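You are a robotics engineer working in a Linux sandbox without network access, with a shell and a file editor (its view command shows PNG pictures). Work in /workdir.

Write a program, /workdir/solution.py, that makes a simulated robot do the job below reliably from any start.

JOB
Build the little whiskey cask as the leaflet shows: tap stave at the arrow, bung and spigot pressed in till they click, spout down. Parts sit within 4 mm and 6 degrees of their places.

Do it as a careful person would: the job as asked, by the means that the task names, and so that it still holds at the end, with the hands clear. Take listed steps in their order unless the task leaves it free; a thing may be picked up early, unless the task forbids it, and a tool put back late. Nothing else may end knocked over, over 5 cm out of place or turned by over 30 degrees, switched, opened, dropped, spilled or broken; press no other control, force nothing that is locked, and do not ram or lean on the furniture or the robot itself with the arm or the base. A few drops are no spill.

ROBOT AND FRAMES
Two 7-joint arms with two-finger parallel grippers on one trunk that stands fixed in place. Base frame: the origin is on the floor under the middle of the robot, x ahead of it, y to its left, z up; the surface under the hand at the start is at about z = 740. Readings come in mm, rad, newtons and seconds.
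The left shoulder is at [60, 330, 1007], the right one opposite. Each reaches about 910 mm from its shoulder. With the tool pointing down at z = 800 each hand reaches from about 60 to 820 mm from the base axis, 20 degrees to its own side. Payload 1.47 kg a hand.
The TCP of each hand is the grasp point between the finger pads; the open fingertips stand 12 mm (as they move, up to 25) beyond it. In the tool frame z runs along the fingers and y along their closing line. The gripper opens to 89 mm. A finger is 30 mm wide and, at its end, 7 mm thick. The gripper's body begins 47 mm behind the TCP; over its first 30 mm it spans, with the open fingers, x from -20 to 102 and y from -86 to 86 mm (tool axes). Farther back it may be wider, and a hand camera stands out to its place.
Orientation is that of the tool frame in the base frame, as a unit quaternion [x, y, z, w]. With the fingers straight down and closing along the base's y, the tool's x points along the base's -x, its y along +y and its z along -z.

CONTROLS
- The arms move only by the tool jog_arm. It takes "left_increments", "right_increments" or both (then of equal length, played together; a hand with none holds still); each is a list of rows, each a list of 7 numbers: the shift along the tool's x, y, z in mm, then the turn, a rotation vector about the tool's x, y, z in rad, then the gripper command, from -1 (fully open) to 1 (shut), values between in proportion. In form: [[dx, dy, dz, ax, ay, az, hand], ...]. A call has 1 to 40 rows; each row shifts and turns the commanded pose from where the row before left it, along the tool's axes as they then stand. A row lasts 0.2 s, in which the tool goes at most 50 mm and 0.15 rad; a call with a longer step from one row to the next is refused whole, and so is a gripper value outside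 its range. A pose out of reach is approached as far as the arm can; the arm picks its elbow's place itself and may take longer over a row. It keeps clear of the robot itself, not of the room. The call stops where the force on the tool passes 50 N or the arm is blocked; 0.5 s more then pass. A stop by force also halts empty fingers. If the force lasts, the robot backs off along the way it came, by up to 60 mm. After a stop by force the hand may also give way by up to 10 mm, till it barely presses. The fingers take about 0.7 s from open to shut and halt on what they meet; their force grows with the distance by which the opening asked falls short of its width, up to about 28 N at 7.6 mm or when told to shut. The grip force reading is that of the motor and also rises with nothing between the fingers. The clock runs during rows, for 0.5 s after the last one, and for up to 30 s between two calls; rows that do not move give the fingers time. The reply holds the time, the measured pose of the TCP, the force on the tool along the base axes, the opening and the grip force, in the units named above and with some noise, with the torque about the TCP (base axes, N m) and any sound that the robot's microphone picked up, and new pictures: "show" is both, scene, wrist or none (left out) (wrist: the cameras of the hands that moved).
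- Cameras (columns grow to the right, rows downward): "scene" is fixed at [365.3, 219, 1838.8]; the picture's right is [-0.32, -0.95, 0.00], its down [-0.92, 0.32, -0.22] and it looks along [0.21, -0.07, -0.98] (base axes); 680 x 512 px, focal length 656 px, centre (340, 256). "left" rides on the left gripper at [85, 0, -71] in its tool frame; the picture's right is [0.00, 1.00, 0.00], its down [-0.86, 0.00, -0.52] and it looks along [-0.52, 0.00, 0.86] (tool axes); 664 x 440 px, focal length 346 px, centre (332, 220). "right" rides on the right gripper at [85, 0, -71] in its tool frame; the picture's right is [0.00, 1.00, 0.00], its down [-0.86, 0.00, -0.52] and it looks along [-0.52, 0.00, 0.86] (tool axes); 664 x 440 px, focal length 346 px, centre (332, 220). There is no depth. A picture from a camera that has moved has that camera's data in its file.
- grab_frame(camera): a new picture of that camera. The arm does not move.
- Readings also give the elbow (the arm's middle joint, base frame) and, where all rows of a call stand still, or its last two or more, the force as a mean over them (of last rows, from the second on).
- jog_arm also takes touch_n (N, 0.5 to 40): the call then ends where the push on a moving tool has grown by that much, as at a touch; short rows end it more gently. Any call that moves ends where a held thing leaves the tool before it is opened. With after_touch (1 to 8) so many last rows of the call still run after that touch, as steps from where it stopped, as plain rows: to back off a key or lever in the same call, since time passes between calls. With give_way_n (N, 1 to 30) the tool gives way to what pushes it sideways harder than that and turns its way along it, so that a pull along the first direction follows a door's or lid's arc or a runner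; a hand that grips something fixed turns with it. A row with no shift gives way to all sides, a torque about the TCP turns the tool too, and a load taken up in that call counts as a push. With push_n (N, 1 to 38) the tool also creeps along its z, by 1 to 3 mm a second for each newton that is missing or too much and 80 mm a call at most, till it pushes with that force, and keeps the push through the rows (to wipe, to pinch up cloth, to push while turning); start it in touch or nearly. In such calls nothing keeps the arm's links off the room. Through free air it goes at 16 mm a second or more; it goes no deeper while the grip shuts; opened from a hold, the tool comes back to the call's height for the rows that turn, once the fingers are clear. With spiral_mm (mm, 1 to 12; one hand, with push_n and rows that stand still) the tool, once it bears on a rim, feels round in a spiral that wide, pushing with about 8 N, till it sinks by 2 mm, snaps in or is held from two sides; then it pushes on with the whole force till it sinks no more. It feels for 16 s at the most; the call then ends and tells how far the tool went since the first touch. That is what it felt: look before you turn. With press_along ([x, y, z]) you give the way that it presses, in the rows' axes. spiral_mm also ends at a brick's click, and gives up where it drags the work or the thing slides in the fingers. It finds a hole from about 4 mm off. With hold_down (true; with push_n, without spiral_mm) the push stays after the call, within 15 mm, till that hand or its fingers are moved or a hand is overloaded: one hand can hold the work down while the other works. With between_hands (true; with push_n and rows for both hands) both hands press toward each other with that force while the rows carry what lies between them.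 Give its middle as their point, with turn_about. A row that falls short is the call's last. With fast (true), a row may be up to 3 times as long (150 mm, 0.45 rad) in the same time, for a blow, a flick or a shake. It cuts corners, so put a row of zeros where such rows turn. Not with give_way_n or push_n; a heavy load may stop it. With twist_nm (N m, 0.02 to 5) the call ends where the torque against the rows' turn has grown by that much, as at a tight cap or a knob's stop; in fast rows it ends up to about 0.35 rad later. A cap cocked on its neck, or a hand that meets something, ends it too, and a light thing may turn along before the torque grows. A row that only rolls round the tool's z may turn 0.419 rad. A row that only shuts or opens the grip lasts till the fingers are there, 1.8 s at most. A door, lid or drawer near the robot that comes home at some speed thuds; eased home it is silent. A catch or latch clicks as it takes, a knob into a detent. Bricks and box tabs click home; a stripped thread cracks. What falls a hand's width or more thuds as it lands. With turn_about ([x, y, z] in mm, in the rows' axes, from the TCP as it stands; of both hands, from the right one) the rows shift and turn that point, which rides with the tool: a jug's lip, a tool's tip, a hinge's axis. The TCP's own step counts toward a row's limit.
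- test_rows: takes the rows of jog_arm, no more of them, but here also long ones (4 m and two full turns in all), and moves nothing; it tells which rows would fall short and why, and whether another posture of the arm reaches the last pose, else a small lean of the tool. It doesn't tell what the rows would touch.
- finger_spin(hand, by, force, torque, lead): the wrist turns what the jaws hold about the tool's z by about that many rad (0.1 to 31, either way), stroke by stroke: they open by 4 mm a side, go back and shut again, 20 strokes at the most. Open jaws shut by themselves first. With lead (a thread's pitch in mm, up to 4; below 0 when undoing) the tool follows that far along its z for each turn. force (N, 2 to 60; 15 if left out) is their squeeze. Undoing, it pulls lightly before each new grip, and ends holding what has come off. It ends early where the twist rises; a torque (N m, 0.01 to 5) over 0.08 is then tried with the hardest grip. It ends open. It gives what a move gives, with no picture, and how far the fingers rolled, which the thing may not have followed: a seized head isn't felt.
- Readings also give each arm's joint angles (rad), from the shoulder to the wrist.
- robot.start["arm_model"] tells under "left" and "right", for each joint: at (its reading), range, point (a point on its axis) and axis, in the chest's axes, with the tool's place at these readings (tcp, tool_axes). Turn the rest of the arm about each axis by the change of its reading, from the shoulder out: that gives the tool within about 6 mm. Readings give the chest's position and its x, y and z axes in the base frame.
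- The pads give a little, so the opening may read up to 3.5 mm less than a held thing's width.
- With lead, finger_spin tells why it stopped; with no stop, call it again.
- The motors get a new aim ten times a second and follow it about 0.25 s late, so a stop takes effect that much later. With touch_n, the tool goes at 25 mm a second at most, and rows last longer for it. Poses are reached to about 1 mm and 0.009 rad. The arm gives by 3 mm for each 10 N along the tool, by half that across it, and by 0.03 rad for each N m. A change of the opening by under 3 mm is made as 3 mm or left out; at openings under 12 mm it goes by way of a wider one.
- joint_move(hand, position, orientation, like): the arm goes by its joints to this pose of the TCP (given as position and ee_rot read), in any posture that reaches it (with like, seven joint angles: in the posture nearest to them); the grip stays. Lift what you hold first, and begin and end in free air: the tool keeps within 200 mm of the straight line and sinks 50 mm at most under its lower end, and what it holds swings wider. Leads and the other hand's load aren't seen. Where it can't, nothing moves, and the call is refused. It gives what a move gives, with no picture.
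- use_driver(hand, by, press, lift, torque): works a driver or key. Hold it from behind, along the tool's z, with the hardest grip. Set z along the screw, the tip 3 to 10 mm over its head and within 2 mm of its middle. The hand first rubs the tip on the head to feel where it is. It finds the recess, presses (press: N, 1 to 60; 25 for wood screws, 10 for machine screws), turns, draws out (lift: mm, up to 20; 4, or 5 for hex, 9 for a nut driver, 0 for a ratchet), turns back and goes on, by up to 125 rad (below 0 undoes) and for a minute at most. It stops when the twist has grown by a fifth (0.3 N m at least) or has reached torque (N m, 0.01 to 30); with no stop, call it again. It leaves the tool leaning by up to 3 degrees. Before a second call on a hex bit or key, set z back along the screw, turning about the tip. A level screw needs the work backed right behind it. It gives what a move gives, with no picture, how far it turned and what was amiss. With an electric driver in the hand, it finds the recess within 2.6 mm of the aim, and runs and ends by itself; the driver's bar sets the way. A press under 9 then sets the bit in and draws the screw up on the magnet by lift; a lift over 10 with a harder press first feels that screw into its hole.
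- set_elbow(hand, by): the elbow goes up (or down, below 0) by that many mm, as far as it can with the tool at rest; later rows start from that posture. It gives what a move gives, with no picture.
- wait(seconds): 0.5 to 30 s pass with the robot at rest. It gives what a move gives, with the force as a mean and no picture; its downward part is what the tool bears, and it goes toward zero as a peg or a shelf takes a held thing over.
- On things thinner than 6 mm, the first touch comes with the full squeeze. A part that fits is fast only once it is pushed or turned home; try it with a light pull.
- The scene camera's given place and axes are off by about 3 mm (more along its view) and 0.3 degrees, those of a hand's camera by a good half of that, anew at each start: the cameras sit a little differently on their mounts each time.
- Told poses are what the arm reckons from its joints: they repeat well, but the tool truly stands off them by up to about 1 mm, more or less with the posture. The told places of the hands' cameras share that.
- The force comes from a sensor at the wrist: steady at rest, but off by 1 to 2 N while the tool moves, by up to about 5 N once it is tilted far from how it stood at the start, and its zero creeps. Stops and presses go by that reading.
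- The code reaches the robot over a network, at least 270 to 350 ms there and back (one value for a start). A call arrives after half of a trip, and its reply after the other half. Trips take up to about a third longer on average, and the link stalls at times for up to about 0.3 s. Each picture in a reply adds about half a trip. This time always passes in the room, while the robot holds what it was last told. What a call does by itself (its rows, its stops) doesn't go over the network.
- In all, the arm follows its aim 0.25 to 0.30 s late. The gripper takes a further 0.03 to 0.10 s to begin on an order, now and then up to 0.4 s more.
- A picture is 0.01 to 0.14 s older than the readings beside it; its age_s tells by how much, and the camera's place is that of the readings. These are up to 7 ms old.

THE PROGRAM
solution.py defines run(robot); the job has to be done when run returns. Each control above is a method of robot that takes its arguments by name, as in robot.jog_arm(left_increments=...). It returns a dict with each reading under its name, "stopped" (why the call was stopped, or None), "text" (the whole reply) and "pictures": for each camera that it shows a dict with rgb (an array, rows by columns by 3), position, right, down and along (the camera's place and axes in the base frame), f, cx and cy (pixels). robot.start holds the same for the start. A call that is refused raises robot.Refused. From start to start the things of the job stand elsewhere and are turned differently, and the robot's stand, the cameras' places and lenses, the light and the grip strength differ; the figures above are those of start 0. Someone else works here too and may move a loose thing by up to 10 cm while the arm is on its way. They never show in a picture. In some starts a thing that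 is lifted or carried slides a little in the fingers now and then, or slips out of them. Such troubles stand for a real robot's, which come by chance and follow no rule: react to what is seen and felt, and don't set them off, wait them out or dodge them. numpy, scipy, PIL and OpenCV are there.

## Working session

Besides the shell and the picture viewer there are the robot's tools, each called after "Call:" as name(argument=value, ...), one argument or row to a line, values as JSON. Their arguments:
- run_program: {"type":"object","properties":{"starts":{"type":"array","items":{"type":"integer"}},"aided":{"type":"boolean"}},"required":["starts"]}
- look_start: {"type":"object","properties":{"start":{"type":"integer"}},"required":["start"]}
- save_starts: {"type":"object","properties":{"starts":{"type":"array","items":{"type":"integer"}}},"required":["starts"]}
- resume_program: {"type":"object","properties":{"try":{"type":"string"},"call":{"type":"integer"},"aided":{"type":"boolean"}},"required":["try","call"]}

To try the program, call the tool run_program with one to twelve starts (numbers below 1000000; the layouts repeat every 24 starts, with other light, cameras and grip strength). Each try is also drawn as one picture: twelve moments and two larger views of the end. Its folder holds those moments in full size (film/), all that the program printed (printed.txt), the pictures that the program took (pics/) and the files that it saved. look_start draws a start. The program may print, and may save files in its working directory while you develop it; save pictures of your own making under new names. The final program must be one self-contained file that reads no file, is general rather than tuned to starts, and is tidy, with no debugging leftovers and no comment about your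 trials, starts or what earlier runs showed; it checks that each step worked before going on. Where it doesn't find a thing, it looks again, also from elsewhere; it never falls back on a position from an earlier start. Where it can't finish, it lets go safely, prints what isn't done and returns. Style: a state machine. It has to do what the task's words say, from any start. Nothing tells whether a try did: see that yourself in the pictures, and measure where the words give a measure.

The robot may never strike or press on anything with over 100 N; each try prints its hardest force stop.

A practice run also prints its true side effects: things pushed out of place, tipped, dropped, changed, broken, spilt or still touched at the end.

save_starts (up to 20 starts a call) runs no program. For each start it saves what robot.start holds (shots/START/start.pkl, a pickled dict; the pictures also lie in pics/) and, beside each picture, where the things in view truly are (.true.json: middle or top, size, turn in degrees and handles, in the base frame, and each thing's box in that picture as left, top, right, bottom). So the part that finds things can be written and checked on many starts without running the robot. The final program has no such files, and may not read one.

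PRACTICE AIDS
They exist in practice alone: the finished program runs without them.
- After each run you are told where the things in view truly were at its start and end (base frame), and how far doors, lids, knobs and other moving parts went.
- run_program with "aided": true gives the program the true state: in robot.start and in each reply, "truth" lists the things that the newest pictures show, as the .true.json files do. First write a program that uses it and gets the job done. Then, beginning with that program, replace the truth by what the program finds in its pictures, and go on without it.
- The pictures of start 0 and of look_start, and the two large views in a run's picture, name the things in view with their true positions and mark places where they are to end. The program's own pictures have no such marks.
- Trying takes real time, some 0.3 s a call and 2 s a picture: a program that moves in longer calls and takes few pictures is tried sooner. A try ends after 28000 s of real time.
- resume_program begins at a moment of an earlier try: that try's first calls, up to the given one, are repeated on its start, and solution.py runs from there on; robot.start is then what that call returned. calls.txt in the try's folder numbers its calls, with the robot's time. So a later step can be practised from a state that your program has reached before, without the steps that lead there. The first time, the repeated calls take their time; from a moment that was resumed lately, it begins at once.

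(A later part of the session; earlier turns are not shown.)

```bash
cd /workdir; wc -l src/*.py; cat dev/conf.txt; cat src/80_job.py
```

```text
   105 src/00_head.py
   111 src/10_shapes.py
   253 src/20_view.py
   353 src/30_find.py
   230 src/40_arm.py
   298 src/50_move.py
   372 src/60_grasp.py
   308 src/70_bench.py
   199 src/75_plan.py
   447 src/80_job.py
  2676 total
dict(poke=True)
# ---------------------------------------------------------------- the job

SURVEY_SHIFTS = [(0, 0), (-45, 40), (35, -45), (-40, -45), (30, 50)]


class Job(Planner):
    """The state machine: each state is a method that gives the name of the next."""

    def __init__(self, robot):
        super().__init__(robot)
        self.hand, self.thing, self.plan, self.action = self.left, None, None, None
        self.surveys, self.calibrated = 0, False
        self.moves = self.troubles = 0  # since the last part went in
        self.home = {BUNG_STEP: False, SPIGOT_STEP: False}  # whether these have clicked

    def step(self, state):
        try:
            return getattr(self, state)()
        except Trouble as trouble:
            print(f"{state}: {trouble}")
            self.troubles += 1
            return "recover" if self.troubles < 12 else "give_up"

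    @property
    def unpressed(self):
        """The steps whose parts are in their holes but haven't clicked."""
        return [step for step, home in self.home.items() if step in self.built and not home]

    def onward(self):
        return "push_home" if self.unpressed else "inspect" if self.due is None else "choose"

    def build_in(self, step, thing):
        self.built[step] = thing
        if step not in self.unpressed:
            thing.pose = self.place(step)
            self.moves = self.troubles = 0
        return self.onward()

    # ------------------------------------------------------------ finding and taking

    def survey(self):
        """Looks over the whole bench, each time from other places."""
        shift = SURVEY_SHIFTS[self.surveys % len(SURVEY_SHIFTS)]
        self.surveys += 1
        views = {arm: self.sweep(arm, shift) for arm in (self.right, self.left)}
        both = views[self.left] + views[self.right]
        self.forget_moved(both)
        self.find_fixed(both)
        if "stand" not in self.fixed or "leaflet" not in self.fixed:
            raise Trouble("the stand or the leaflet isn't in sight")
        missing = self.find_loose(both)
        self.set_bounds()
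        if self.calibrated and STEPS[self.due or 0] in missing and not self.all_of(STEPS[self.due or 0]):
            self.search_cask(missing, both)
        if not self.calibrated:
            self.move_stand(self.set_up_camera(self.left, views[self.left]))
            self.set_up_camera(self.right, views[self.right])
            self.calibrated = True
            for thing in self.things:
                if thing is not self.fixed["stand"]:
                    self.refit(thing, views[self.left if thing.middle[1] > 0 else self.right], 0.2)
            self.find_loose(both)
            self.set_bounds()
        for thing, step in itertools.product(list(self.loose), range(len(STEPS))):
            limits = (10 if step in self.home else 4, 0.1)
            if STEPS[step] == thing.kind.name and step not in self.built and (self.misplaced(step, thing) < limits).all():
                self.loose.remove(thing)
                self.built[step] = thing
        return self.onward()

    def choose(self):
        self.moves += 1
        if self.moves > 20:
            return "give_up"
        move = self.next_move()
        if move is None:
            raise Trouble(f"no {STEPS[self.due]} can be taken")
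        self.hand, self.thing, self.plan, self.action = move
        return "approach"

    def approach(self):
        """Looks at the thing from the side and from over it, and plans anew on what shows."""
        arm, thing = self.hand, self.thing
        if arm.crowded([self.action.posture]):
            self.park(arm.other)
        views = [v for v in [self.side_view(arm, thing, [(self.action.above @ CAMERA)[:3, 3]])] if v]
        for look in range(3):
            self.go(arm, self.action.posture, [self.action.poses[k] for k in (0, -2, -1)])
            views.append(arm.snap())
            if not self.refit(thing, views):
                self.loose.remove(thing)
                raise Trouble(f"the {thing.kind.name} isn't where it was")
            for other in [*self.loose, *self.fixed.values()] * (look == 0):
                if other not in (thing, self.fixed["stand"]) and norm(other.middle - thing.middle) < 190 and not self.recheck(other, views):
                    raise Trouble(f"the {other.kind.name} isn't where it was")
            self.action = self.plan()
            if self.action is None:
                return "choose"
            if np.dot(apart(arm.tool, self.action.above), (1, 100)) < 25:
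                break
        else:
            self.go(arm, self.action.posture, [self.action.poses[k] for k in (0, -2, -1)])
        return "take" if isinstance(self.action, Grasp) else "slide"

    def take(self):
        arm, thing, grasp = self.hand, self.thing, self.action
        tool = grasp.poses[0]
        arm.failures.append(tool)
        arm.clicked = arm.other.clicked = False
        arm.opening = grasp.opening
        arm.move(grasp.above, stride=10)
        arm.grip(grasp.opening)
        arm.move(backed(tool, 36), stride=20, exact=True)
        unladen = arm.force[2]
        if arm.feel(tool, stride=5) > 2.5:
            raise Trouble(f"the fingers met something on the way to the {thing.kind.name}")
        arm.grip(0)
        if not -4.5 < arm.width - grasp.width < 2.5:
            arm.grip(grasp.opening)
            raise Trouble(f"the {thing.kind.name} isn't between the fingers as it should be")
        self.loose.remove(thing)
        arm.held, arm.held_width = Thing(thing.kind, inv(squared(thing.kind, grasp.pose))), grasp.width
        if not self.lift(thing, unladen, *grasp.poses):
            arm.held = None
            arm.grip(grasp.opening)
            arm.trail = [backed(arm.tool, 75)]
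            raise Trouble(f"the {thing.kind.name} doesn't come free")
        arm.failures.pop()
        return "set_" + thing.kind.family if grasp.final else "set_down"

    def lift(self, thing, unladen, tool, free, lifted):
        """Lifts the load, and gives whether it came alone; a stave that leans in a socket is stood up first, or it jams there."""
        arm, heavy = self.hand, 2.5 if thing.kind.family == "stave" else 4.0
        foot = pose(apply(thing.pose, -55 * Z))
        socketed = thing.kind.family == "stave" and thing.tilt < 0.2 and foot[2, 3] > TABLE + 10.5
        for share in (0.7, 1.2, 0.3) if socketed else (0,):
            motion = foot @ nudged(SAME, np.r_[0, 0, 0, share * np.cross(thing.pose[:3, 2], Z)]) @ inv(foot)
            arm.trail = [lifted, motion @ free]
            for poses in (line(arm.aim, motion @ tool, 3) + line(motion @ tool, motion @ free, 6), line(motion @ free, lifted, 25)):
                if arm.jog(poses) or unladen - arm.force[2] > heavy:
                    arm.jog(line(arm.aim, motion @ tool, 6))
                    break
            else:
                return True
        return False

    def slide(self):
        """Pushes the thing along with the fingertips, or presses them on it and draws it along."""
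        arm, thing, slide = self.hand, self.thing, self.action
        start, *path, away = slide.poses
        arm.opening = slide.opening
        arm.move(slide.above, stride=10)
        arm.grip(slide.opening)
        arm.failures.append(start)
        if slide.pushed:
            arm.move(line(slide.above, start, 1)[-22], stride=15, exact=True)
            if arm.feel(start, touch=4) > 1.5:
                raise Trouble(f"the fingertips met something behind the {thing.kind.name}")
            way = unit(slide.shift)
            thing.pose = shifted(thing.pose, way * max(0, norm(slide.shift) - arm.feel(path[0], touch=6, stride=4)))
            clear = shifted(arm.tool, -RUN_UP * way)
        else:
            arm.move(shifted(start, 9 * Z), stride=15, exact=True)
            if not 0.5 < arm.feel(shifted(start, -7 * Z), touch=3, stride=1.5) < 13:
                raise Trouble(f"the fingertips don't meet the {thing.kind.name} as they should")
            first = arm.aim
            arm.press(-Z, 5, [t @ inv(start) @ first for t in path])
            thing.pose, clear = slide.goal, shifted(arm.tool, 12 * Z)
        arm.trail = [shifted(away, (arm.tool - path[-1])[:3, 3]), clear]
        arm.retreat()
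        views = [arm.snap()]
        views += [v for v in [self.side_view(arm, thing, [views[0].eye])] if v]
        if not self.refit(thing, views):
            self.loose.remove(thing)
            raise Trouble(f"the {thing.kind.name} didn't slide as it should")
        return "choose"

    # ------------------------------------------------------------ setting parts in

    def both_views(self):
        return [self.hand.other.snap(), self.hand.snap()]

    def carry(self, ways):
        """Brings the load to the start of the best of the ways, under the other hand's eye; gives that way's poses."""
        arm, tool = self.hand, inv(self.hand.held.pose)
        if arm.other.post is not None:
            self.watch(arm.other)
        stand = self.stand
        _, q, poses = self.best_way(arm, self.room(arm, alone=True), tool, arm.held_width, ways(tool))
        if q is None:
            raise Trouble(f"there is no way on with the {arm.held.kind.name} as it is held")
        self.go(arm, q, [t @ tool for t in poses[1:]])
        if arm.other.post is None:
            self.watch(arm.other)
        if self.stand is not stand:
            raise Trouble("the stand has moved")
        return poses

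    def sighted(self, shape, t, views, shown, slack=(2, 2, 1, 1e-3, 1e-3, 0.01)):
        """The motion that takes a shape from its pose to where the views show it, if they do."""
        seen, share, total = fit(shape, t, views, slack, screens=self.screens(*shown))
        return seen @ inv(t) if share > 0.3 and total > 15 else SAME

    def hold_at(self, t, stride=20.0):
        self.hand.move(t @ inv(self.hand.held.pose), stride, exact=True)

    def feel_to(self, t, touch=5.0, stride=3.0):
        return self.hand.feel(t @ inv(self.hand.held.pose), touch, stride)

    def work_in(self, t, enough, width=3):
        """Feels the load toward a pose; where it catches more than enough short of that, feels round for the way in."""
        arm, way = self.hand, unit((t - self.hand.load.pose)[:3, 3])
        if self.feel_to(t, touch=5, stride=2) > enough:
            arm.press(way, 9, spiral_mm=width)
        if (t - arm.load.pose)[:3, 3] @ way > enough:
            raise Trouble(f"the {arm.held.kind.name} doesn't go in")

    def poke(self, arm, q, tool, way):
        """Sets the shut fingertips of an empty hand against the cask."""
        self.go(arm, q, [tool])
        arm.move(shifted(tool, -9 * way), stride=10, exact=True)
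        if not 0.5 < arm.feel(shifted(tool, 9 * way), touch=3, stride=1.5) < 17:
            raise Trouble(f"the {arm.side} fingertips don't meet the cask as they should")

    def hold_cask(self, arm):
        """Has an empty hand hold the cask against a push from the side; gives whether it can."""
        arm.grip(0)
        hold = self.plan_hold(arm)
        if hold is not None:
            self.poke(arm, *hold)
            for force in (12, 22, 32) if hold[2] @ Z < -0.5 else ():
                arm.press(-Z, force, hold_down=True)
        return hold is not None

    def let_go(self, play, back=50):
        """Opens the fingers by play and draws the hand back; gives the thing as it was left."""
        arm, thing = self.hand, self.hand.load
        arm.held = None
        arm.grip(arm.held_width + play)
        arm.trail = [backed(arm.aim, back)]
        arm.retreat()
        return thing

    def set_down(self):
        """Sets the load on the bench, to be taken anew."""
        arm = self.hand
        goal = self.carry(lambda tool: self.ways_down(arm, arm.load))[-1]
        for height in (8, 3):
            self.check_load(arm, self.both_views())
            self.hold_at(shifted(goal, height * Z))
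        self.feel_to(shifted(goal, -0.8 * Z), touch=3, stride=1)
        kind = arm.held.kind
        thing = self.at_rest(kind, self.let_go(20 if kind.size > 100 else 10).pose)
        thing.laid = thing.tilt > 1
        self.loose.append(thing)
        views = self.both_views()
        return "choose" if self.refit(thing, views) else self.seek(thing, views)

    def seek(self, thing, views):
        """Looks closely round the place where a thing should be, as it may have tipped or rolled."""
        views = views + self.close_views(self.hand, thing)
        self.loose.remove(thing)
        reach = thing.kind.size / 2 + 50
        found = find(thing.kind, views, np.maximum(thing.middle - reach, BENCH_LOW), thing.middle + reach, self.things, 1, 0.5, True)
        if not found:
            raise Trouble(f"the {thing.kind.name} isn't where it should be")
        found[0].laid = thing.laid
        self.loose += found
        return "choose"

    def set_stave(self):
        """Down beside its neighbours, in toward the middle just over the rim, and down into the groove."""
        arm, step = self.hand, self.due
        start, low, slot = self.carry(functools.partial(self.ways_in, step))
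        self.check_load(arm, self.both_views())
        self.hold_at(start)
        if self.feel_to(low, stride=5) > 3:
            raise Trouble("the stave met something on its way down")
        views = self.both_views()
        self.check_load(arm, views)
        slot = self.sighted(STAND, self.stand, views[1:], [self.fixed["stand"]]) @ slot
        self.hold_at(slot @ pose((0, 5, 21)), stride=3)
        self.feel_to(slot @ pose((0, 0.5, 20.5)), touch=6, stride=1.5)
        self.work_in(slot @ pose(-1.2 * Z), 4, width=2)
        return self.confirm(step, self.let_go(10), (5, 0.09))

    def confirm(self, step, thing, limits=(3.5, 0.09)):
        """Checks by eye that the part sits in its place."""
        self.built[step] = thing
        if not self.refit(thing, self.both_views(), 0.3) or (self.misplaced(step, thing) > limits).any():
            del self.built[step]
            raise Trouble(f"the {thing.kind.name} isn't in its place")
        return self.build_in(step, thing)

    def centre_over(self, end, height, shape, t, shown):
        """Brings the load to a height over its end pose, going by how both cameras see it and its target."""
        for _ in range(2):
            views = self.both_views()
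            self.check_load(self.hand, views)
            goal = self.sighted(shape, t, views, shown) @ end
            self.hold_at(shifted(goal, height * Z), stride=10)
        return goal

    def set_hoop(self):
        """Level and centred over the staves; from there it slides down to its ledge."""
        step, staves = self.due, [self.built[k] for k in range(8)]
        end = self.carry(functools.partial(self.ways_in, step))[-1]
        end = self.centre_over(end, 7, CASK, self.stand, staves)
        if self.feel_to(end, touch=3, stride=1.5) > 3:
            raise Trouble("the hoop doesn't go over the staves")
        hoop = self.let_go(16)
        hoop.pose = self.place(step)
        return self.confirm(step, hoop)

    def set_head(self):
        staves = [self.built[k] for k in range(8)]
        end = self.carry(functools.partial(self.ways_in, HEAD_STEP))[-1]
        end = self.centre_over(end, 14, CASK, self.stand, staves)
        self.work_in(shifted(end, -1.5 * Z), 4.5)
        return self.confirm(HEAD_STEP, self.let_go(16))

    def set_bung(self):
        """Stands the bung in the head's hole; it is pressed home afterwards."""
        head = self.built[HEAD_STEP]
        end = self.carry(functools.partial(self.ways_in, BUNG_STEP))[-1]
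        rise = (end - self.place(BUNG_STEP))[2, 3]
        end = pose(apply(head.pose, (HEAD_TOP + rise) * Z), end[:3, :3])
        end = self.centre_over(end, 19 - rise, HEAD, head.pose, [head])
        self.work_in(end, 9.5 - rise)
        self.home[BUNG_STEP] = self.hand.clicked
        return self.confirm(BUNG_STEP, self.let_go(12), (10, 0.2))

    def set_spigot(self):
        """Pushes the spigot into the tap stave's boss, while the other hand holds the cask down."""
        arm = self.hand
        end = self.carry(functools.partial(self.ways_in, SPIGOT_STEP))[-1]
        for _ in range(2):
            views = self.both_views()
            self.check_load(arm, views)
            goal = self.sighted(TAP_STAVE, self.place(0), views, [self.built[0]]) @ end
            self.hold_at(goal @ pose(-22 * X), stride=10)
        for aside in [np.zeros(3), *ring(1.4, 0, 6), *ring(2.6, 0, 9)]:
            aim = goal @ pose((0, aside[1], aside[0]))
            self.hold_at(aim @ pose(-21 * X), stride=5)
            short = self.feel_to(aim, touch=4, stride=2)
            if short < 11:
                break
        else:
            raise Trouble("the spigot doesn't find its hole")
        if not arm.clicked and self.hold_cask(arm.other):
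            arm.shove(goal[:3, 0], short + 4)
        self.home[SPIGOT_STEP] = arm.clicked
        spigot = self.let_go(10)
        arm.other.retreat()
        spigot.pose = self.place(SPIGOT_STEP)
        return self.build_in(SPIGOT_STEP, spigot) if self.home[SPIGOT_STEP] else self.confirm(SPIGOT_STEP, spigot, (10, 0.2))

    def push_home(self):
        """Pushes the bung or the spigot in with the fingertips till it clicks; one that won't is taken out and set anew."""
        step = self.unpressed[0]
        part, way = self.built[step], -Z if step == BUNG_STEP else self.place(step)[:3, 0]
        if self.troubles and (not self.refit(part, self.close_views(self.hand, part), 0.3) or self.misplaced(step, part)[0] > 16):
            del self.built[step]
            raise Trouble(f"the {part.kind.name} is no longer in its hole")
        for arm in (self.hand, self.hand.other):
            arm.grip(0)
            push = self.plan_poke(arm, [(0, apply(part.pose, 15 * Z if step == BUNG_STEP else -27 * X), way)])
            if push is not None:
                self.poke(arm, *push)
                if step == BUNG_STEP or self.hold_cask(arm.other):
                    arm.failures.append(push[1])
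                    arm.shove(way, 16)
                    part.pose = shifted(part.pose, way * (way @ (arm.tool - push[1])[:3, 3]))
                    break
                arm.retreat()
        arm.retreat()
        arm.other.retreat()
        if not arm.clicked and self.troubles < 2:
            raise Trouble(f"the {part.kind.name} doesn't click")
        if not arm.clicked and (step == SPIGOT_STEP or self.misplaced(step, part)[0] > 2):
            self.loose.append(self.built.pop(step))
            return "choose"
        self.home[step] = True
        return self.build_in(step, part)

    def close_views(self, arm, thing):
        views = []
        for _ in range(2):
            views += [v for v in [self.side_view(arm, thing, [v.eye for v in views])] if v]
        return views

    def inspect(self):
        """Looks the finished cask over from both sides, and takes the hands away."""
        views = []
        for arm in (self.right, self.left):
            self.park(arm.other)
            self.watch(arm)
            views.append(arm.snap())
        self.park(self.left)
        doubtful = [part.kind.name for part in self.built.values() if not self.recheck(part, views)]
        print("The cask is built." if not doubtful else "The cask is built, but these don't show clearly: " + ", ".join(doubtful))
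        return "done"

    # ------------------------------------------------------------ when something goes wrong

    def recover(self):
        """Back into free air; then once more with what is held, or on with a new look at the bench."""
        for arm in (self.left, self.right):
            arm.held = arm.held if arm.holds else None
            arm.retreat()
        if not self.hand.held:
            return "survey"
        if self.troubles < 3 and self.action.final:
            return "set_" + self.hand.held.kind.family
        return "set_down" if self.troubles % 2 else "unload"

    def unload(self):
        """Lowers the load on a free spot till it touches, however it is held, and lets go."""
        arm = self.hand
        room = self.room(arm, alone=True)
        for place, _, _ in sorted(self.free_spots(arm, arm.load), key=lambda spot: -min(spot[2], 90)):
            for spin in SPINS:
                tool = pose(np.r_[place, TABLE + arm.held.kind.size + 45], spin[:3, :3] @ frame(-Z, X))
                low = shifted(tool, -(arm.held.kind.size + 18) * Z)
                q, _ = arm.posture(room, tool, [low])
                if q is not None and room.body(low, WIDE) > 8:
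                    self.go(arm, q, [low])
                    arm.feel(low, touch=3, stride=5)
                    self.let_go(20)
                    return "survey"
        raise Trouble(f"there is no place to put the {arm.held.kind.name}")

    def give_up(self):
        for way_out_of_it in (self.recover, lambda: self.hand.held and self.unload(), lambda: self.park(self.hand)):
            try:
                way_out_of_it()
            except Trouble as trouble:
                print(trouble)
        left = [name for step, name in enumerate(STEPS) if step not in self.built or step in self.unpressed]
        print("Not done:", ", ".join(left) or "the last check")
        return "done"


def run(robot):
    job, state = Job(robot), "survey"
    while state != "done":
        state = job.step(state)
```

```bash
cd /workdir; cat src/70_bench.py src/75_plan.py
```

```text
# ---------------------------------------------------------------- what is known of the bench

# Camera places and the points that they look at, to see all of the bench from two sides at least.
SURVEY = {"right": [((400, -250), (440, -210)), ((580, -280), (600, -230)), ((720, -200), (770, -180)),
                    ((620, -40), (660, -60)), ((430, -50), (460, -80))],
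          "left": [((390, 170), (440, 190)), ((570, 130), (590, 170)), ((740, 180), (770, 200)),
                   ((770, 450), (800, 430)), ((570, 490), (590, 430)), ((390, 460), (450, 410))]}
BENCH_LOW, BENCH_HIGH = np.array([240, -460, TABLE]), np.array([1020, 680, TABLE])
PARTS = {"head": 1, "iron hoop": 1, "copper hoop": 1, "brass hoop": 1, "spigot": 1, "bung": 1, "oak stave": 8}

# The leaflet's steps, and each part's place in the stand's frame.
STEPS = ["tap stave"] + ["oak stave"] * 7 + ["iron hoop", "copper hoop", "brass hoop", "head", "bung", "spigot"]
IRON_STEP, HEAD_STEP, BUNG_STEP, SPIGOT_STEP = 8, 11, 12, 13
PLACES = [turn(2, (k - 2) * np.pi / 4) @ pose((0, APOTHEM + 9.1, GROOVE_FLOOR + 62.5)) for k in range(8)]
PLACES += [pose((GROOVE_FLOOR + height) * Z) for height in (69.3, 89.8, 111, 117, 145.3)] + [pose((62.6, 0, 67.2), HALF_TURN)]
STAVE_TOPS, HEAD_TOP = GROOVE_FLOOR + 125, 28.3
CASK = Shape(*(apply(place, stave_rings()) for place in PLACES[:8]))
NEARBY = (1, 1, 1, 0.015, 0.015, 0.015)
GLARE = 0.55  # the share of a known thing's colour that glare may wash out


def sheet(rings, spacing=12.0):
    return surface_points(Shape(rings, spacing=1e3).quads, spacing)


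class Bench:
    """The things on the bench, and the looking that keeps that knowledge fresh."""

    def __init__(self, robot):
        reading = dict(robot.start)
        self.left, self.right = Arm(robot, "left", reading), Arm(robot, "right", reading)
        self.left.other, self.right.other = self.right, self.left
        self.fixed = {}  # stand, rack, holder and leaflet by name
        self.loose = []
        self.built = {}  # the parts of the cask by their steps
        # Until the bench has been seen, all the room that things could take up is out of bounds.
        self.bounds = sheet([block((200, 1100), (-650, 750), [TABLE])[0], block((200, 1100), (-650, 750), [885])[0]])
        self.bounds = np.r_[self.bounds, sheet([block((780, 1100), (-650, 750), [TABLE])[0], block((930, 1100), (-650, 750), [1010])[0]])]
        self.side = 0.0  # how far to the right the job's things reach
        self.strays = np.zeros((0, 3))  # oak that no stave accounts for

    @property
    def things(self):
        return [*self.fixed.values(), *self.loose, *self.built.values()]

    @property
    def stand(self):
        return self.fixed["stand"].pose

    def place(self, step):
        return self.stand @ PLACES[step]

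    def misplaced(self, step, thing):
        """How far a part is from a step's place, in mm and rad."""
        place = self.place(step)
        if thing.kind.round:
            place = pose(place[:3, 3], frame(place[:3, 2], thing.pose[:3, 0]))
        return np.array(apart(thing.pose, place))

    def all_of(self, name):
        return [thing for thing in self.loose if name in (thing.kind.name, thing.kind.family)]

    def room(self, arm, without=(), extra=(), alone=False, bounded=True):
        """What the arm has to keep clear of: things, bounds, the trunk and, unless alone, the other arm."""
        points, things = [self.bounds[:len(self.bounds) * bounded], self.strays], [*self.things, *extra]
        centres, radii = grid([-20], [0], np.arange(700, 1150, 80)), np.full(6, 150)
        if not alone:
            other = arm.other
            points.append(apply(other.tool, surface_points(box_quads(other.boxes()), 7)))
            things += [other.load] if other.held else []
            more = other.chain.balls(other.q)
            centres, radii = np.r_[centres, more[0]], np.r_[radii, more[1] + 10]
        return Room([thing for thing in things if thing not in without], np.concatenate(points), (centres, radii))

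    def screens(self, *shown):
        """The surfaces that may hide those things: all others, and what the hands hold."""
        return quads_of([thing for thing in self.things if thing not in shown] + [arm.load for arm in (self.left, self.right) if arm.held])

    # ------------------------------------------------------------ getting about

    def berth(self, arm):
        """A posture out of the other arm's way, high over the arm's own side of the bench; None if it is there, or there is none."""
        if abs(arm.tool[1, 3]) > 380 and arm.tool[2, 3] > 980:
            return None
        return arm.posture(self.room(arm), pose((420, 430 * np.sign(arm.chain.shoulder[1]), 1030), frame(0.3 * X - Z, X)), near=0)[0]

    def bring(self, arm, q):
        """To a posture; where no way is clear, the other arm goes aside first."""
        if not arm.travel(self.room(arm), q):
            berth = None if arm.other.busy else self.berth(arm.other)
            if berth is None or not arm.other.travel(self.room(arm.other), berth) or not arm.travel(self.room(arm), q):
                raise Trouble(f"no clear way for the {arm.side} arm")

    def park(self, arm):
        berth = self.berth(arm)
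        if berth is not None:
            self.bring(arm, berth)

    def go(self, arm, q, onward=()):
        """To a posture; the other arm makes way for that and for the onward tool poses, if it can."""
        postures = [q]
        for t in [step for a, b in zip([arm.chain.tool(q), *onward], onward) for step in line(a, b)]:
            postures += [posture for posture in [arm.chain.follow(postures[-1], t)] if posture is not None]
        if not arm.other.busy and arm.crowded(postures + list(np.linspace(arm.q, q, 6)[1:])):
            self.park(arm.other)
        self.bring(arm, q)

    def look(self, arm, target, eyes, without=()):
        """A view of the target from the handiest of the eyes, or None where there is none."""
        q = arm.viewpoint(self.room(arm), self.room(arm, without, alone=True, bounded=False), np.asarray(target, float), eyes)
        if q is None:
            return None
        self.bring(arm, q)
        if not arm.held and arm.width < WIDE - 4:
            arm.grip(WIDE)
        return arm.snap()

    def side_view(self, arm, thing, away_from=()):
        """A close view of a thing from a side that differs from those of the given eyes."""
        eyes = []
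        for angle, (rise, distance) in itertools.product(np.arange(8) * np.pi / 4, ((1.15, 215), (0.85, 230), (1.05, 290))):
            way = np.cos(rise) * heading(angle) + np.sin(rise) * Z
            likeness = max((way @ unit(eye - thing.middle) for eye in away_from), default=0)
            eyes.append((thing.middle + way * distance, 8 * max(0, likeness - 0.7) + (distance - 215) / 100))
        return self.look(arm, thing.middle, eyes, [thing])

    # ------------------------------------------------------------ surveying

    def sweep(self, arm, shift):
        self.park(arm.other)
        views = []
        for place, aim in SURVEY[arm.side]:
            eye = np.r_[np.add(place, shift), 1110]
            inward = unit((arm.chain.shoulder - eye) * (1, 1, 0))
            views.append(self.look(arm, np.r_[aim, TABLE], [(eye + inward * by, by / 30) for by in (0, 25, 50, 90)], self.things))
        return [v for v in views if v]

    def search(self, name, views, most=1, least=0.5, height=135):
        """Only the hoops and the head are looked for as far right as the neighbouring kit."""
        low = BENCH_LOW if KINDS[name].family in ("hoop", "head") else np.maximum(BENCH_LOW, (0, -250, 0))
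        return find(KINDS[name], views, low, BENCH_HIGH + height * Z, self.things, most, least)

    def forget_moved(self, views):
        """Drops from its lists what the views no longer show in its place."""
        if "stand" in self.fixed:
            stand = self.fixed["stand"]
            seen = refined(stand.kind, stand.pose, views, self.screens(stand))
            if seen.score < 0.3:
                seen = self.find_stand(views) or seen
            if seen.score > 0.2 and np.dot(apart(seen.pose, stand.pose), (1, 60)) > 2.5:
                self.move_stand(seen.pose)
        self.fixed = {name: thing for name, thing in self.fixed.items() if name == "stand" or self.recheck(thing, views)}
        self.loose = [thing for thing in self.loose if self.recheck(thing, views, 0.5)]
        for step in sorted(self.built, reverse=True):
            if step < BUNG_STEP and not self.recheck(self.built[step], views, 0.3):
                del self.built[step]
            elif step >= IRON_STEP:
                break  # what went in before is held fast by this part

    def find_stand(self, views):
        """The stand, turned so that its x axis points to the arrow's yellow label; or None."""
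        label = grid((72, 78, 84), (-13, 13), [11])
        for stand in find(KINDS["stand"], views, BENCH_LOW, BENCH_HIGH + 45 * Z, (), 2, 0.22):
            screens = quads_of(self.loose)
            shares = [colour_share(LABEL, apply(stand.pose @ quarter, label), views, screens) for quarter in QUARTERS]
            if np.argmax(shares) == 0 and shares[0] > 0.2:
                return stand
        return None

    def find_fixed(self, views):
        stand = None if "stand" in self.fixed else self.find_stand(views)
        self.fixed.update({"stand": stand} if stand else {})
        for name, height in (("rack", 10), ("holder", 8), ("leaflet", 135)):
            if name not in self.fixed:
                self.fixed.update({name: thing for thing in self.search(name, views, least=0.22, height=height)})

    def find_loose(self, views):
        """Looks for the parts that are neither built in nor known; gives the names of those still missing."""
        missing, tall = [], 135 + 55 * bool(self.built)
        for name, count in PARTS.items():
            kind = KINDS[name]
            count -= sum(thing.kind is kind or thing.kind.family == kind.family == "stave" for thing in self.things)
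            if count > 0:
                least, height = (0.5, tall) if kind.family == "stave" else (0.38, tall if self.built else 60)
                found = self.search(name, views, count, least, height)
                self.loose += found
                missing += [name] * (count - len(found))
        if not any(thing.kind.name == "tap stave" for thing in self.things):
            self.tell_tap_stave(views)
        hull = Hull(KINDS["oak stave"], views, BENCH_LOW, BENCH_HIGH + tall * Z, self.things) if "oak stave" in missing else None
        self.strays = np.zeros((0, 3)) if hull is None else hull.solid_points()
        return missing

    def search_cask(self, names, views):
        """Looks closely all round the cask for parts that lie on, in or against it."""
        middle, views = self.stand[:3, 3] + 70 * Z, list(views)
        for arm, angles in ((self.right, (-2.7, -1.6, -0.7)), (self.left, (2.7, 1.6, 0.7))):
            self.park(arm.other)
            for angle in angles:
                eyes = [(middle + 270 * (np.cos(rise) * heading(angle + by) + np.sin(rise) * Z), rise + abs(by))
                        for rise in (0.75, 1.0, 1.2) for by in (0, 0.4 * np.sign(angle))]
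                views += [v for v in [self.look(arm, middle, eyes, self.things)] if v]
        for name in names:
            self.loose += find(KINDS[name], views, middle - (135, 135, 70), middle + (135, 135, 135), self.things, 1, 0.45, True)

    def tell_tap_stave(self, views):
        """The tap stave is the one with brass where the boss would be."""
        shares = []
        for stave in self.all_of("stave"):
            points = apply(stave.pose @ BOSS, ring(8.8, 0.5, 10))
            facing = [v for v in views if unit(apply(inv(stave.pose @ BOSS), v.eye))[2] > 0.2]
            uv = [v.project(points[~v.hidden(points, self.screens(stave))]) for v in facing]
            seen = sum(sample(v.open, u).sum() for v, u in zip(facing, uv))
            brass = sum(sample(v.open - v.misfit(BOSS_BRASS), u).sum() for v, u in zip(facing, uv))
            shares.append((brass / (seen + 3), stave))
        share, stave = max(shares, key=lambda pair: pair[0], default=(0, None))
        if share > 0.3:
            stave.kind = KINDS["tap stave"]

    def set_bounds(self):
        """The wall behind the leaflet, the leaflet's props, and the neighbouring kit to the right of the parts."""
        leaflet = self.fixed["leaflet"].pose
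        foot, wall = leaflet[0, 3] - 100, leaflet[0, 3] + 105
        side = self.side = min(self.side, *(thing.dots[:, 1].min() - 32 for thing in self.things))
        self.bounds = np.concatenate([
            apply(leaflet, sheet([block((-94, 96), (-210, 210), [0])[0], block((55, 60), (-210, 210), [260])[0]], 7)),
            grid([wall], np.arange(-650, 750, 12), np.arange(TABLE, 1350, 12)),
            sheet(block((500, wall), (side - 350, side), (TABLE, 862))),
            sheet([block((foot, wall), (side - 450, side - 60), [TABLE])[0], block((foot + 150, wall), (side - 450, side - 60), [1005])[0]])])

    def set_up_camera(self, arm, views):
        """Calibrates the hand's camera on the stand, seen with the hand turned three ways; gives the stand's pose."""
        self.park(arm.other)
        stand, room = self.fixed["stand"], self.room(arm)
        out = (stand.pose[:3, 3] - arm.chain.shoulder) * (1, 1, 0)
        middle = stand.pose[:3, 3] - unit(out) * max(0, norm(out) - 650)
        views = list(views)
        for angle in (-1.6, 0, 1.6):
            for height in (150, 190, 230):
                q, _ = arm.posture(room, pose(middle + height * Z, frame(-Z, heading(bearing(out) + angle))))
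                if q is not None and room.whole(arm.chain, q, WIDE, None) > 15:
                    self.bring(arm, q)
                    views.append(arm.snap())
                    break
        t, arm.mount, _ = calibrate(STAND, stand.pose, views, arm.mount, self.screens(stand), tool=inv(arm.camera))
        return t

    # ------------------------------------------------------------ keeping track

    def refit(self, thing, views, least=0.45):
        """Moves a thing to where the views show it, if they bear it out nearby; the last view has to agree."""
        screens = self.screens(thing)
        new = (settled if thing in self.loose else refined)(thing.kind, thing.pose, views, screens, tint=GLARE)
        shown = views[-1].shown_edges(thing.kind.shape, new.pose, screens)
        agreed = views[-1].agreement(thing.kind.shape, new.pose, shown) + 5 > 0.7 * least * shown[1].sum()
        if new.score > least and agreed:
            thing.pose, thing.score = new.pose, new.score
        return new.score > least and agreed

    def recheck(self, thing, views, least=0.22):
        """Whether the views leave a thing where it was; its pose follows what they show of a small shift."""
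        screens, core = self.screens(thing), thing.core
        shown = sum(sample(v.open, v.project(core[~v.hidden(core, screens)])).sum() for v in views) / len(core)
< truncated lines 264-277 >
...watch the stand from its own side, and follows the stand if that has shifted."""
        stand, sign, posted = self.fixed["stand"], np.sign(arm.chain.shoulder[1]), arm.post is not None
        eyes = [(stand.pose[:3, 3] + heading(sign * angle) * out + 0.58 * out * Z, abs(angle - 1.95) + (out - 345) / 60)
                for angle in (1.95, 1.7, 2.2, 1.45) for out in (345, 420)]
        view = arm.snap() if posted else self.look(arm, stand.pose[:3, 3] + (-45, -20 * sign, 120), eyes, self.things)
        if view is None:
            raise Trouble(f"the {arm.side} camera has no place to watch from")
        screens = self.screens(stand)
        seen = refined(stand.kind, stand.pose, [view], screens)
        if seen.score < 0.2:
            raise Trouble("the stand isn't where it was")
        if np.dot(apart(seen.pose, stand.pose), (1, 60)) > (1.5 if posted else 5):
            self.move_stand(seen.pose)
        if not posted:
            arm.post = calibrate(STAND, stand.pose, [view], arm.mount, screens, PINNED)[1]

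    def check_load(self, arm, views):
        """Measures how the held thing sits between the fingers."""
        arm.check_hold()
        kind, tool = arm.held.kind, arm.tool
        screens, pads = quads_of(self.things), pose(Z * (fingertip(arm.width) - 12))
        best = refined(kind, arm.load.pose, views, screens, IN_HAND, tool[:3, :3], GLARE)
        for angle, slide in itertools.product((0, 0.1, -0.1, 0.22, -0.22, 0.4, -0.4), (0, 5, 11, 18)):
            if best.score < 0.62 and (angle or slide) and slide < kind.size / 5:
                t = shifted(tool @ pads @ turn(1, angle) @ inv(pads) @ arm.held.pose, -slide * Z)
                thing = refined(kind, t, views, screens, IN_HAND, tool[:3, :3], GLARE)
                best = thing if thing.score > best.score + 0.03 else best
        if best.score < 0.38:
            raise Trouble(f"the {kind.name} can't be made out in the hand")
        arm.held = Thing(kind, inv(tool) @ best.pose, best.score)


# ---------------------------------------------------------------- deciding what to take, how, and where to put it

# How a thing may be set down to be taken anew: its turn about x, and what speaks against that.
# Stood aslant on its rim, a head lies down with its knob up, and a bung on its side.
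STANCES = {"stave": [(0, 0), (np.pi / 2, 4), (-np.pi / 2, 4)], "bung": [(np.pi / 2, 2), (-np.pi / 2, 2), (2.0, 4), (-2.0, 4)],
           "hoop": [(0, 3)], "head": [(0, 3), (1.3, 7), (-1.3, 7)]}
SPINS = [turn(2, k * np.pi / 6) for k in range(12)]
# Where the spigot can be set with its spout in a hole: in the holder's ring, or at either end of a socket of the rack.
SEATS = {"holder": [pose((0, -28, 29.6)) @ spin @ pose(19.4 * X) for spin in SPINS],
         "rack": [pose((x, y, 29)) @ spin @ pose(30.7 * X) for x, y in SOCKETS for spin in SPINS[3::6]]}
TIPPED = pose((8.4, 0, -13)) @ turn(1, 0.96)  # from such a seat in a socket, its shank sinks in


class Planner(Bench):
    """Plans on what is known of the bench, and moves nothing."""

    @property
    def due(self):
        """The leaflet's first step that is still to do, or None."""
        return next((step for step in range(len(STEPS)) if step not in self.built), None)

    def usual_arm(self, kind):
        return self.right if kind.family in ("hoop", "head") else self.left

    def ways_in(self, step, tool):
        """The ways into a step's place with the tool so on the part: a cost, and the part's poses from free air on."""
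        place, family = self.place(step), KINDS[STEPS[step]].family
        if family == "stave":
            # Leaning in on the way down, about its foot, it takes less of the arm's reach.
            low, foot = place @ pose((0, 7, 22)), pose(-62.5 * Z)
            return [(2 * lean, [low @ pose((0, 55 * lean, 128)) @ foot @ turn(0, lean) @ inv(foot), low, place]) for lean in (0, 0.14, 0.28)]
        if family == "spigot":
            return [(0, [place @ pose(start) for start in ((-45, 0, 25), (-24, 0, 0), (0, 0, 0))])]
        # The fingertips have to stay above the staves, or the head's knob.
        tips = apply(tool, grid((-15.6, 15.6), (-9, 9), [fingertip(10)]))[:, 2].min()
        floor = STAVE_TOPS - PLACES[step][2, 3] if family == "hoop" else 0
        end = shifted(place, max(0, floor + 1.5 - tips) * Z)
        return [(0, [shifted(end @ spin, 35 * Z), end @ spin]) for spin in SPINS]

    def free_spots(self, arm, thing):
        """Places on the bench near the arm that will need the thing, with their cost and the room round them."""
        points = thinned(np.concatenate([self.strays] + [other.dots for other in self.things if other is not thing]), 7)
        usual = self.usual_arm(thing.kind)
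        home = np.array([410, np.sign(usual.chain.shoulder[1]) * (270 if arm is usual else 90)])
        places = grid(np.arange(340, 620, 20), np.arange(-380, 540, 20))
        gaps = np.minimum(cKDTree(points[:, :2]).query(places)[0], norm(places - self.stand[:2, 3]) - 90)
        tall = points[points[:, 2] > TABLE + 55, :2]
        wide = np.minimum(gaps, cKDTree(tall).query(places)[0] - 45) if len(tall) else gaps
        costs = norm(places - home) / 200 + 25 / np.clip(wide, 1, 90) + 1e3 * (wide < 36)
        spots = []
        for k in np.argsort(costs):
            if costs[k] < 3 and len(spots) < 6 and all(norm(places[k] - place) > 55 for place, _, _ in spots):
                spots.append((places[k], costs[k], gaps[k]))
        return spots

    def at_rest(self, kind, t):
        """How a thing comes to lie that is let go at a pose."""
        racked = "rack" in self.fixed and np.abs(apply(inv(self.fixed["rack"].pose), t[:3, 3])[:2]).max() < 110
        return Thing(kind, t @ TIPPED if kind.family == "spigot" and racked else t)

    def seats(self, spigot):
        """Some free seats from which the spigot can be taken to its place."""
        arm, seats = self.usual_arm(spigot.kind), []
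        every = [base.pose @ seat for name, base in self.fixed.items() for seat in SEATS.get(name, [])]
        for seat in sorted(every, key=lambda t: -min(arm.chain.slack(t @ turn(0, np.pi)), 120) - norm((t - self.stand)[:2, 3]) / 3):
            free = all(norm(other.dots - seat[:3, 3]).min() > 45 for other in self.loose if other is not spigot)
            if free and len(seats) < 5 and sum(apart(seat, other)[1] < 0.7 for other in seats) < 2:
                room = self.room(arm, [spigot], alone=True)
                seats += [seat] * bool(self.grasp_for(arm, self.at_rest(spigot.kind, seat), room, True, [], 7))
        return seats

    def ways_down(self, arm, thing):
        """The same for setting a thing down where it can be taken anew."""
        if thing.kind.family == "spigot":
            return [(2, [shifted(seat, 45 * Z), seat]) for seat in self.seats(thing)]
        ways = []
        for (place, cost, gap), (angle, extra) in itertools.product(self.free_spots(arm, thing), STANCES[thing.kind.family]):
            corners = apply(turn(0, angle), thing.kind.shape.corners)
            if gap > norm(corners[:, :2]).max() + 10 and not (angle and thing.laid):
                goals = [pose(np.r_[place, TABLE - corners[:, 2].min()]) @ spin @ turn(0, angle) for spin in SPINS]
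                ways += [(cost + extra, [shifted(goal, 45 * Z), goal]) for goal in goals]
        return ways

    def best_way(self, arm, room, tool, width, ways):
        """The cheapest of the ways that the arm can go with the tool so on its load: cost, first posture and poses."""
        best = np.inf, None, None
        for extra, poses in sorted(ways, key=lambda way: way[0]):
            tools = [t @ tool for t in poses] + [backed(poses[-1] @ tool, 50)]
            if extra + 0.3 < best[0] and tools[-1][2, 2] < -0.2 and arm.chain.slack(np.array(tools)).min() > 2:
                gap = min(room.body(t, width + 12, 14) for t in tools)
                if gap > 2 and room.fingers(tools[-2], width + 12, width, 1) > -1.5:
                    q, cost = arm.posture(room, tools[0], tools[1:], near=0.05)
                    best = min(best, (cost + extra + 4 / gap - 0.33, q, poses), key=lambda option: option[0])
        return best

    def at_hand(self, thing):
        """Whether setting the thing down anew could bring nothing."""
        arm = self.usual_arm(thing.kind)
        upright = thing.tilt < 0.06 and abs(thing.skin[:, 2].min() - TABLE) < 3
        return upright and norm((thing.middle - arm.chain.shoulder)[:2]) < 520 and norm((thing.middle - self.stand[:3, 3])[:2]) > 140

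    def grasp_for(self, arm, thing, room, due, down, ceiling):
        """The best grasp to put a thing in its place, if it is due, or else to set it down by one of those ways."""
        step, kind = self.due, thing.kind
        aside = -2.0 if kind.family == "stave" and (step - 1) % 8 in self.built and (step + 1) % 8 not in self.built else 0.0

        def finish(grasp):
            tool, cost = squared(kind, grasp.pose), np.inf
            if grasp.final and due:
                cost = self.best_way(arm, room, tool, grasp.width, self.ways_in(step, tool))[0]
            grasp.final = cost < np.inf
            return cost if grasp.final else self.best_way(arm, room, tool, grasp.width, down)[0]

        return best_grasp(arm, thing, [g for g in grasps_of(kind, aside) if down or g.final and due], room, finish, ceiling)

    def plan_any_grasp(self, arm, thing, due, ceiling=np.inf):
        return self.plan_grasp(arm, thing, due, ceiling)

    def plan_grasp(self, arm, thing, due, ceiling=FAIR):
        down = [] if self.at_hand(thing) else self.ways_down(arm, thing)
        return self.grasp_for(arm, thing, self.room(arm, [thing], alone=True), due, down, ceiling)

    def plan_poke(self, arm, targets):
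        """How best to push the shut fingertips on one of the targets (cost, point, direction).

        Gives the posture 30 mm short of it, the tool's pose at it, and the direction; or None.
        """
        room, options = self.room(arm, alone=not arm.other.busy), []
        for (extra, point, way), lean, spin, roll in itertools.product(targets, rad([0, 14, 28, 42, 56, 72, 86]), SPINS, SPINS[::3]):
            r = frame(way, Z + 0.01 * X) @ (spin @ turn(1, lean) @ roll)[:3, :3]
            tool = pose(point, r) @ pose(-np.sign((way @ r).round(2)) * (14.6, 6, fingertip(0)))
            start = shifted(tool, -30 * way)
            if (lean or spin is SPINS[0] or spin is SPINS[1]) and r[2, 2] < -0.3 and arm.chain.slack(start) > 0:
                gap = min(room.body(t, 0) for t in (tool, start))
                if gap > 6 and room.fingers(shifted(tool, -7 * way), 0) > 3:
                    q, cost = arm.posture(room, start, [shifted(tool, 15 * way)], near=0.05)
                    options += [] if q is None else [(cost + extra + 3 * lean + 20 / gap + arm.shuns(tool), q, tool, way)]
        for _, q, tool, way in sorted(options, key=lambda option: option[0])[:12]:
            if not arm.other.busy or arm.route(room, q) is not None:
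                return q, tool, way
        return None

    def plan_hold(self, arm):
        """A poke that holds the cask down by its bung or head, or else stands behind it as a stop."""
        targets = [(0, apply(self.built[BUNG_STEP].pose, 15 * Z), -Z)]
        targets += [(1.5, point, -Z) for point in apply(self.place(HEAD_STEP), ring(40, 14, 8))]
        return self.plan_poke(arm, targets + [(5, apply(self.place(IRON_STEP), (-60.5, 0, 6)), self.stand[:3, 0])])

    def plan_slide(self, arm, thing, due, rival=None):
        """The best slide after which the thing can be taken, unless another thing has one already."""
        def grasp_after(moved):
            kept, thing.pose = thing.pose, moved.pose
            grasp = self.plan_grasp(arm, thing, due)
            thing.pose = kept
            return grasp

        lying = abs(thing.pose[2, 2]) < 0.4 if thing.kind.family == "stave" else thing.tilt < 0.3
        if not (lying or thing.kind.size < 100) or rival is not None:
            return None
        return best_slide(arm, thing, grasps_of(thing.kind), self.room(arm, [thing], alone=True), grasp_after)

    def hemmed_in(self):
        """The loose things that could no longer be taken once the cask stands."""
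        cask = [Thing(KINDS[STEPS[step]], self.place(step)) for step in range(8)]
        return [thing for thing in self.loose if thing.kind.name != "tap stave" and thing.kind.family != "spigot"
                and norm((thing.middle - self.stand[:3, 3])[:2]) < 230
                and not any(best_grasp(arm, thing, grasps_of(thing.kind), self.room(arm, [thing], cask, alone=True), lambda grasp: 0, 9)
                            for arm in (self.usual_arm(thing.kind), self.usual_arm(thing.kind).other))]

    def candidates(self):
        """Rounds of (planner, thing, whether it is due) to try in turn, till one of a round has a plan."""
        wanted, staves = self.all_of(STEPS[self.due]), self.all_of("stave")
        leaning = [stave for stave in staves if not propped_by(stave, self.fixed.values())
                   and propped_by(stave, [t for t in self.things if t is not stave])]
        leaners = {stave: [other for other in leaning if other is not stave and norm(other.middle - stave.middle) < 130
                           and not propped_by(other, [t for t in self.things if t not in (stave, other)])] for stave in staves}
        free = [thing for thing in wanted if not leaners.get(thing)]
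        upon = [other for thing in wanted for other in leaners.get(thing, []) if other not in wanted]
        near = [other for other in self.loose if other not in wanted and any(norm(other.middle - t.middle) < 150 for t in wanted)]
        rounds = [(self.plan_grasp, self.hemmed_in() if not self.built else []), (self.plan_grasp, free), (self.plan_grasp, upon),
                  (self.plan_grasp, [thing for thing in wanted if thing not in free]), (self.plan_slide, wanted),
                  (self.plan_grasp, near), (self.plan_any_grasp, wanted), (self.plan_slide, near), (self.plan_any_grasp, near)]
        return [[(planner, thing, thing in wanted) for thing in things] for planner, things in rounds]

    def next_move(self):
        """The arm, the thing, its planner and the plan for what comes next; or None."""
        for options in self.candidates():
            for usual in (True, False):
                best = None
                for planner, thing, due in sorted(options, key=lambda option: option[1].tilt):
                    arm = self.usual_arm(thing.kind) if usual else self.usual_arm(thing.kind).other
                    plan = functools.partial(planner, arm, thing, due)
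                    action = plan(best[3].cost) if best else plan()
                    best = (arm, thing, plan, action) if action else best
                if best:
                    return best
        return None
```

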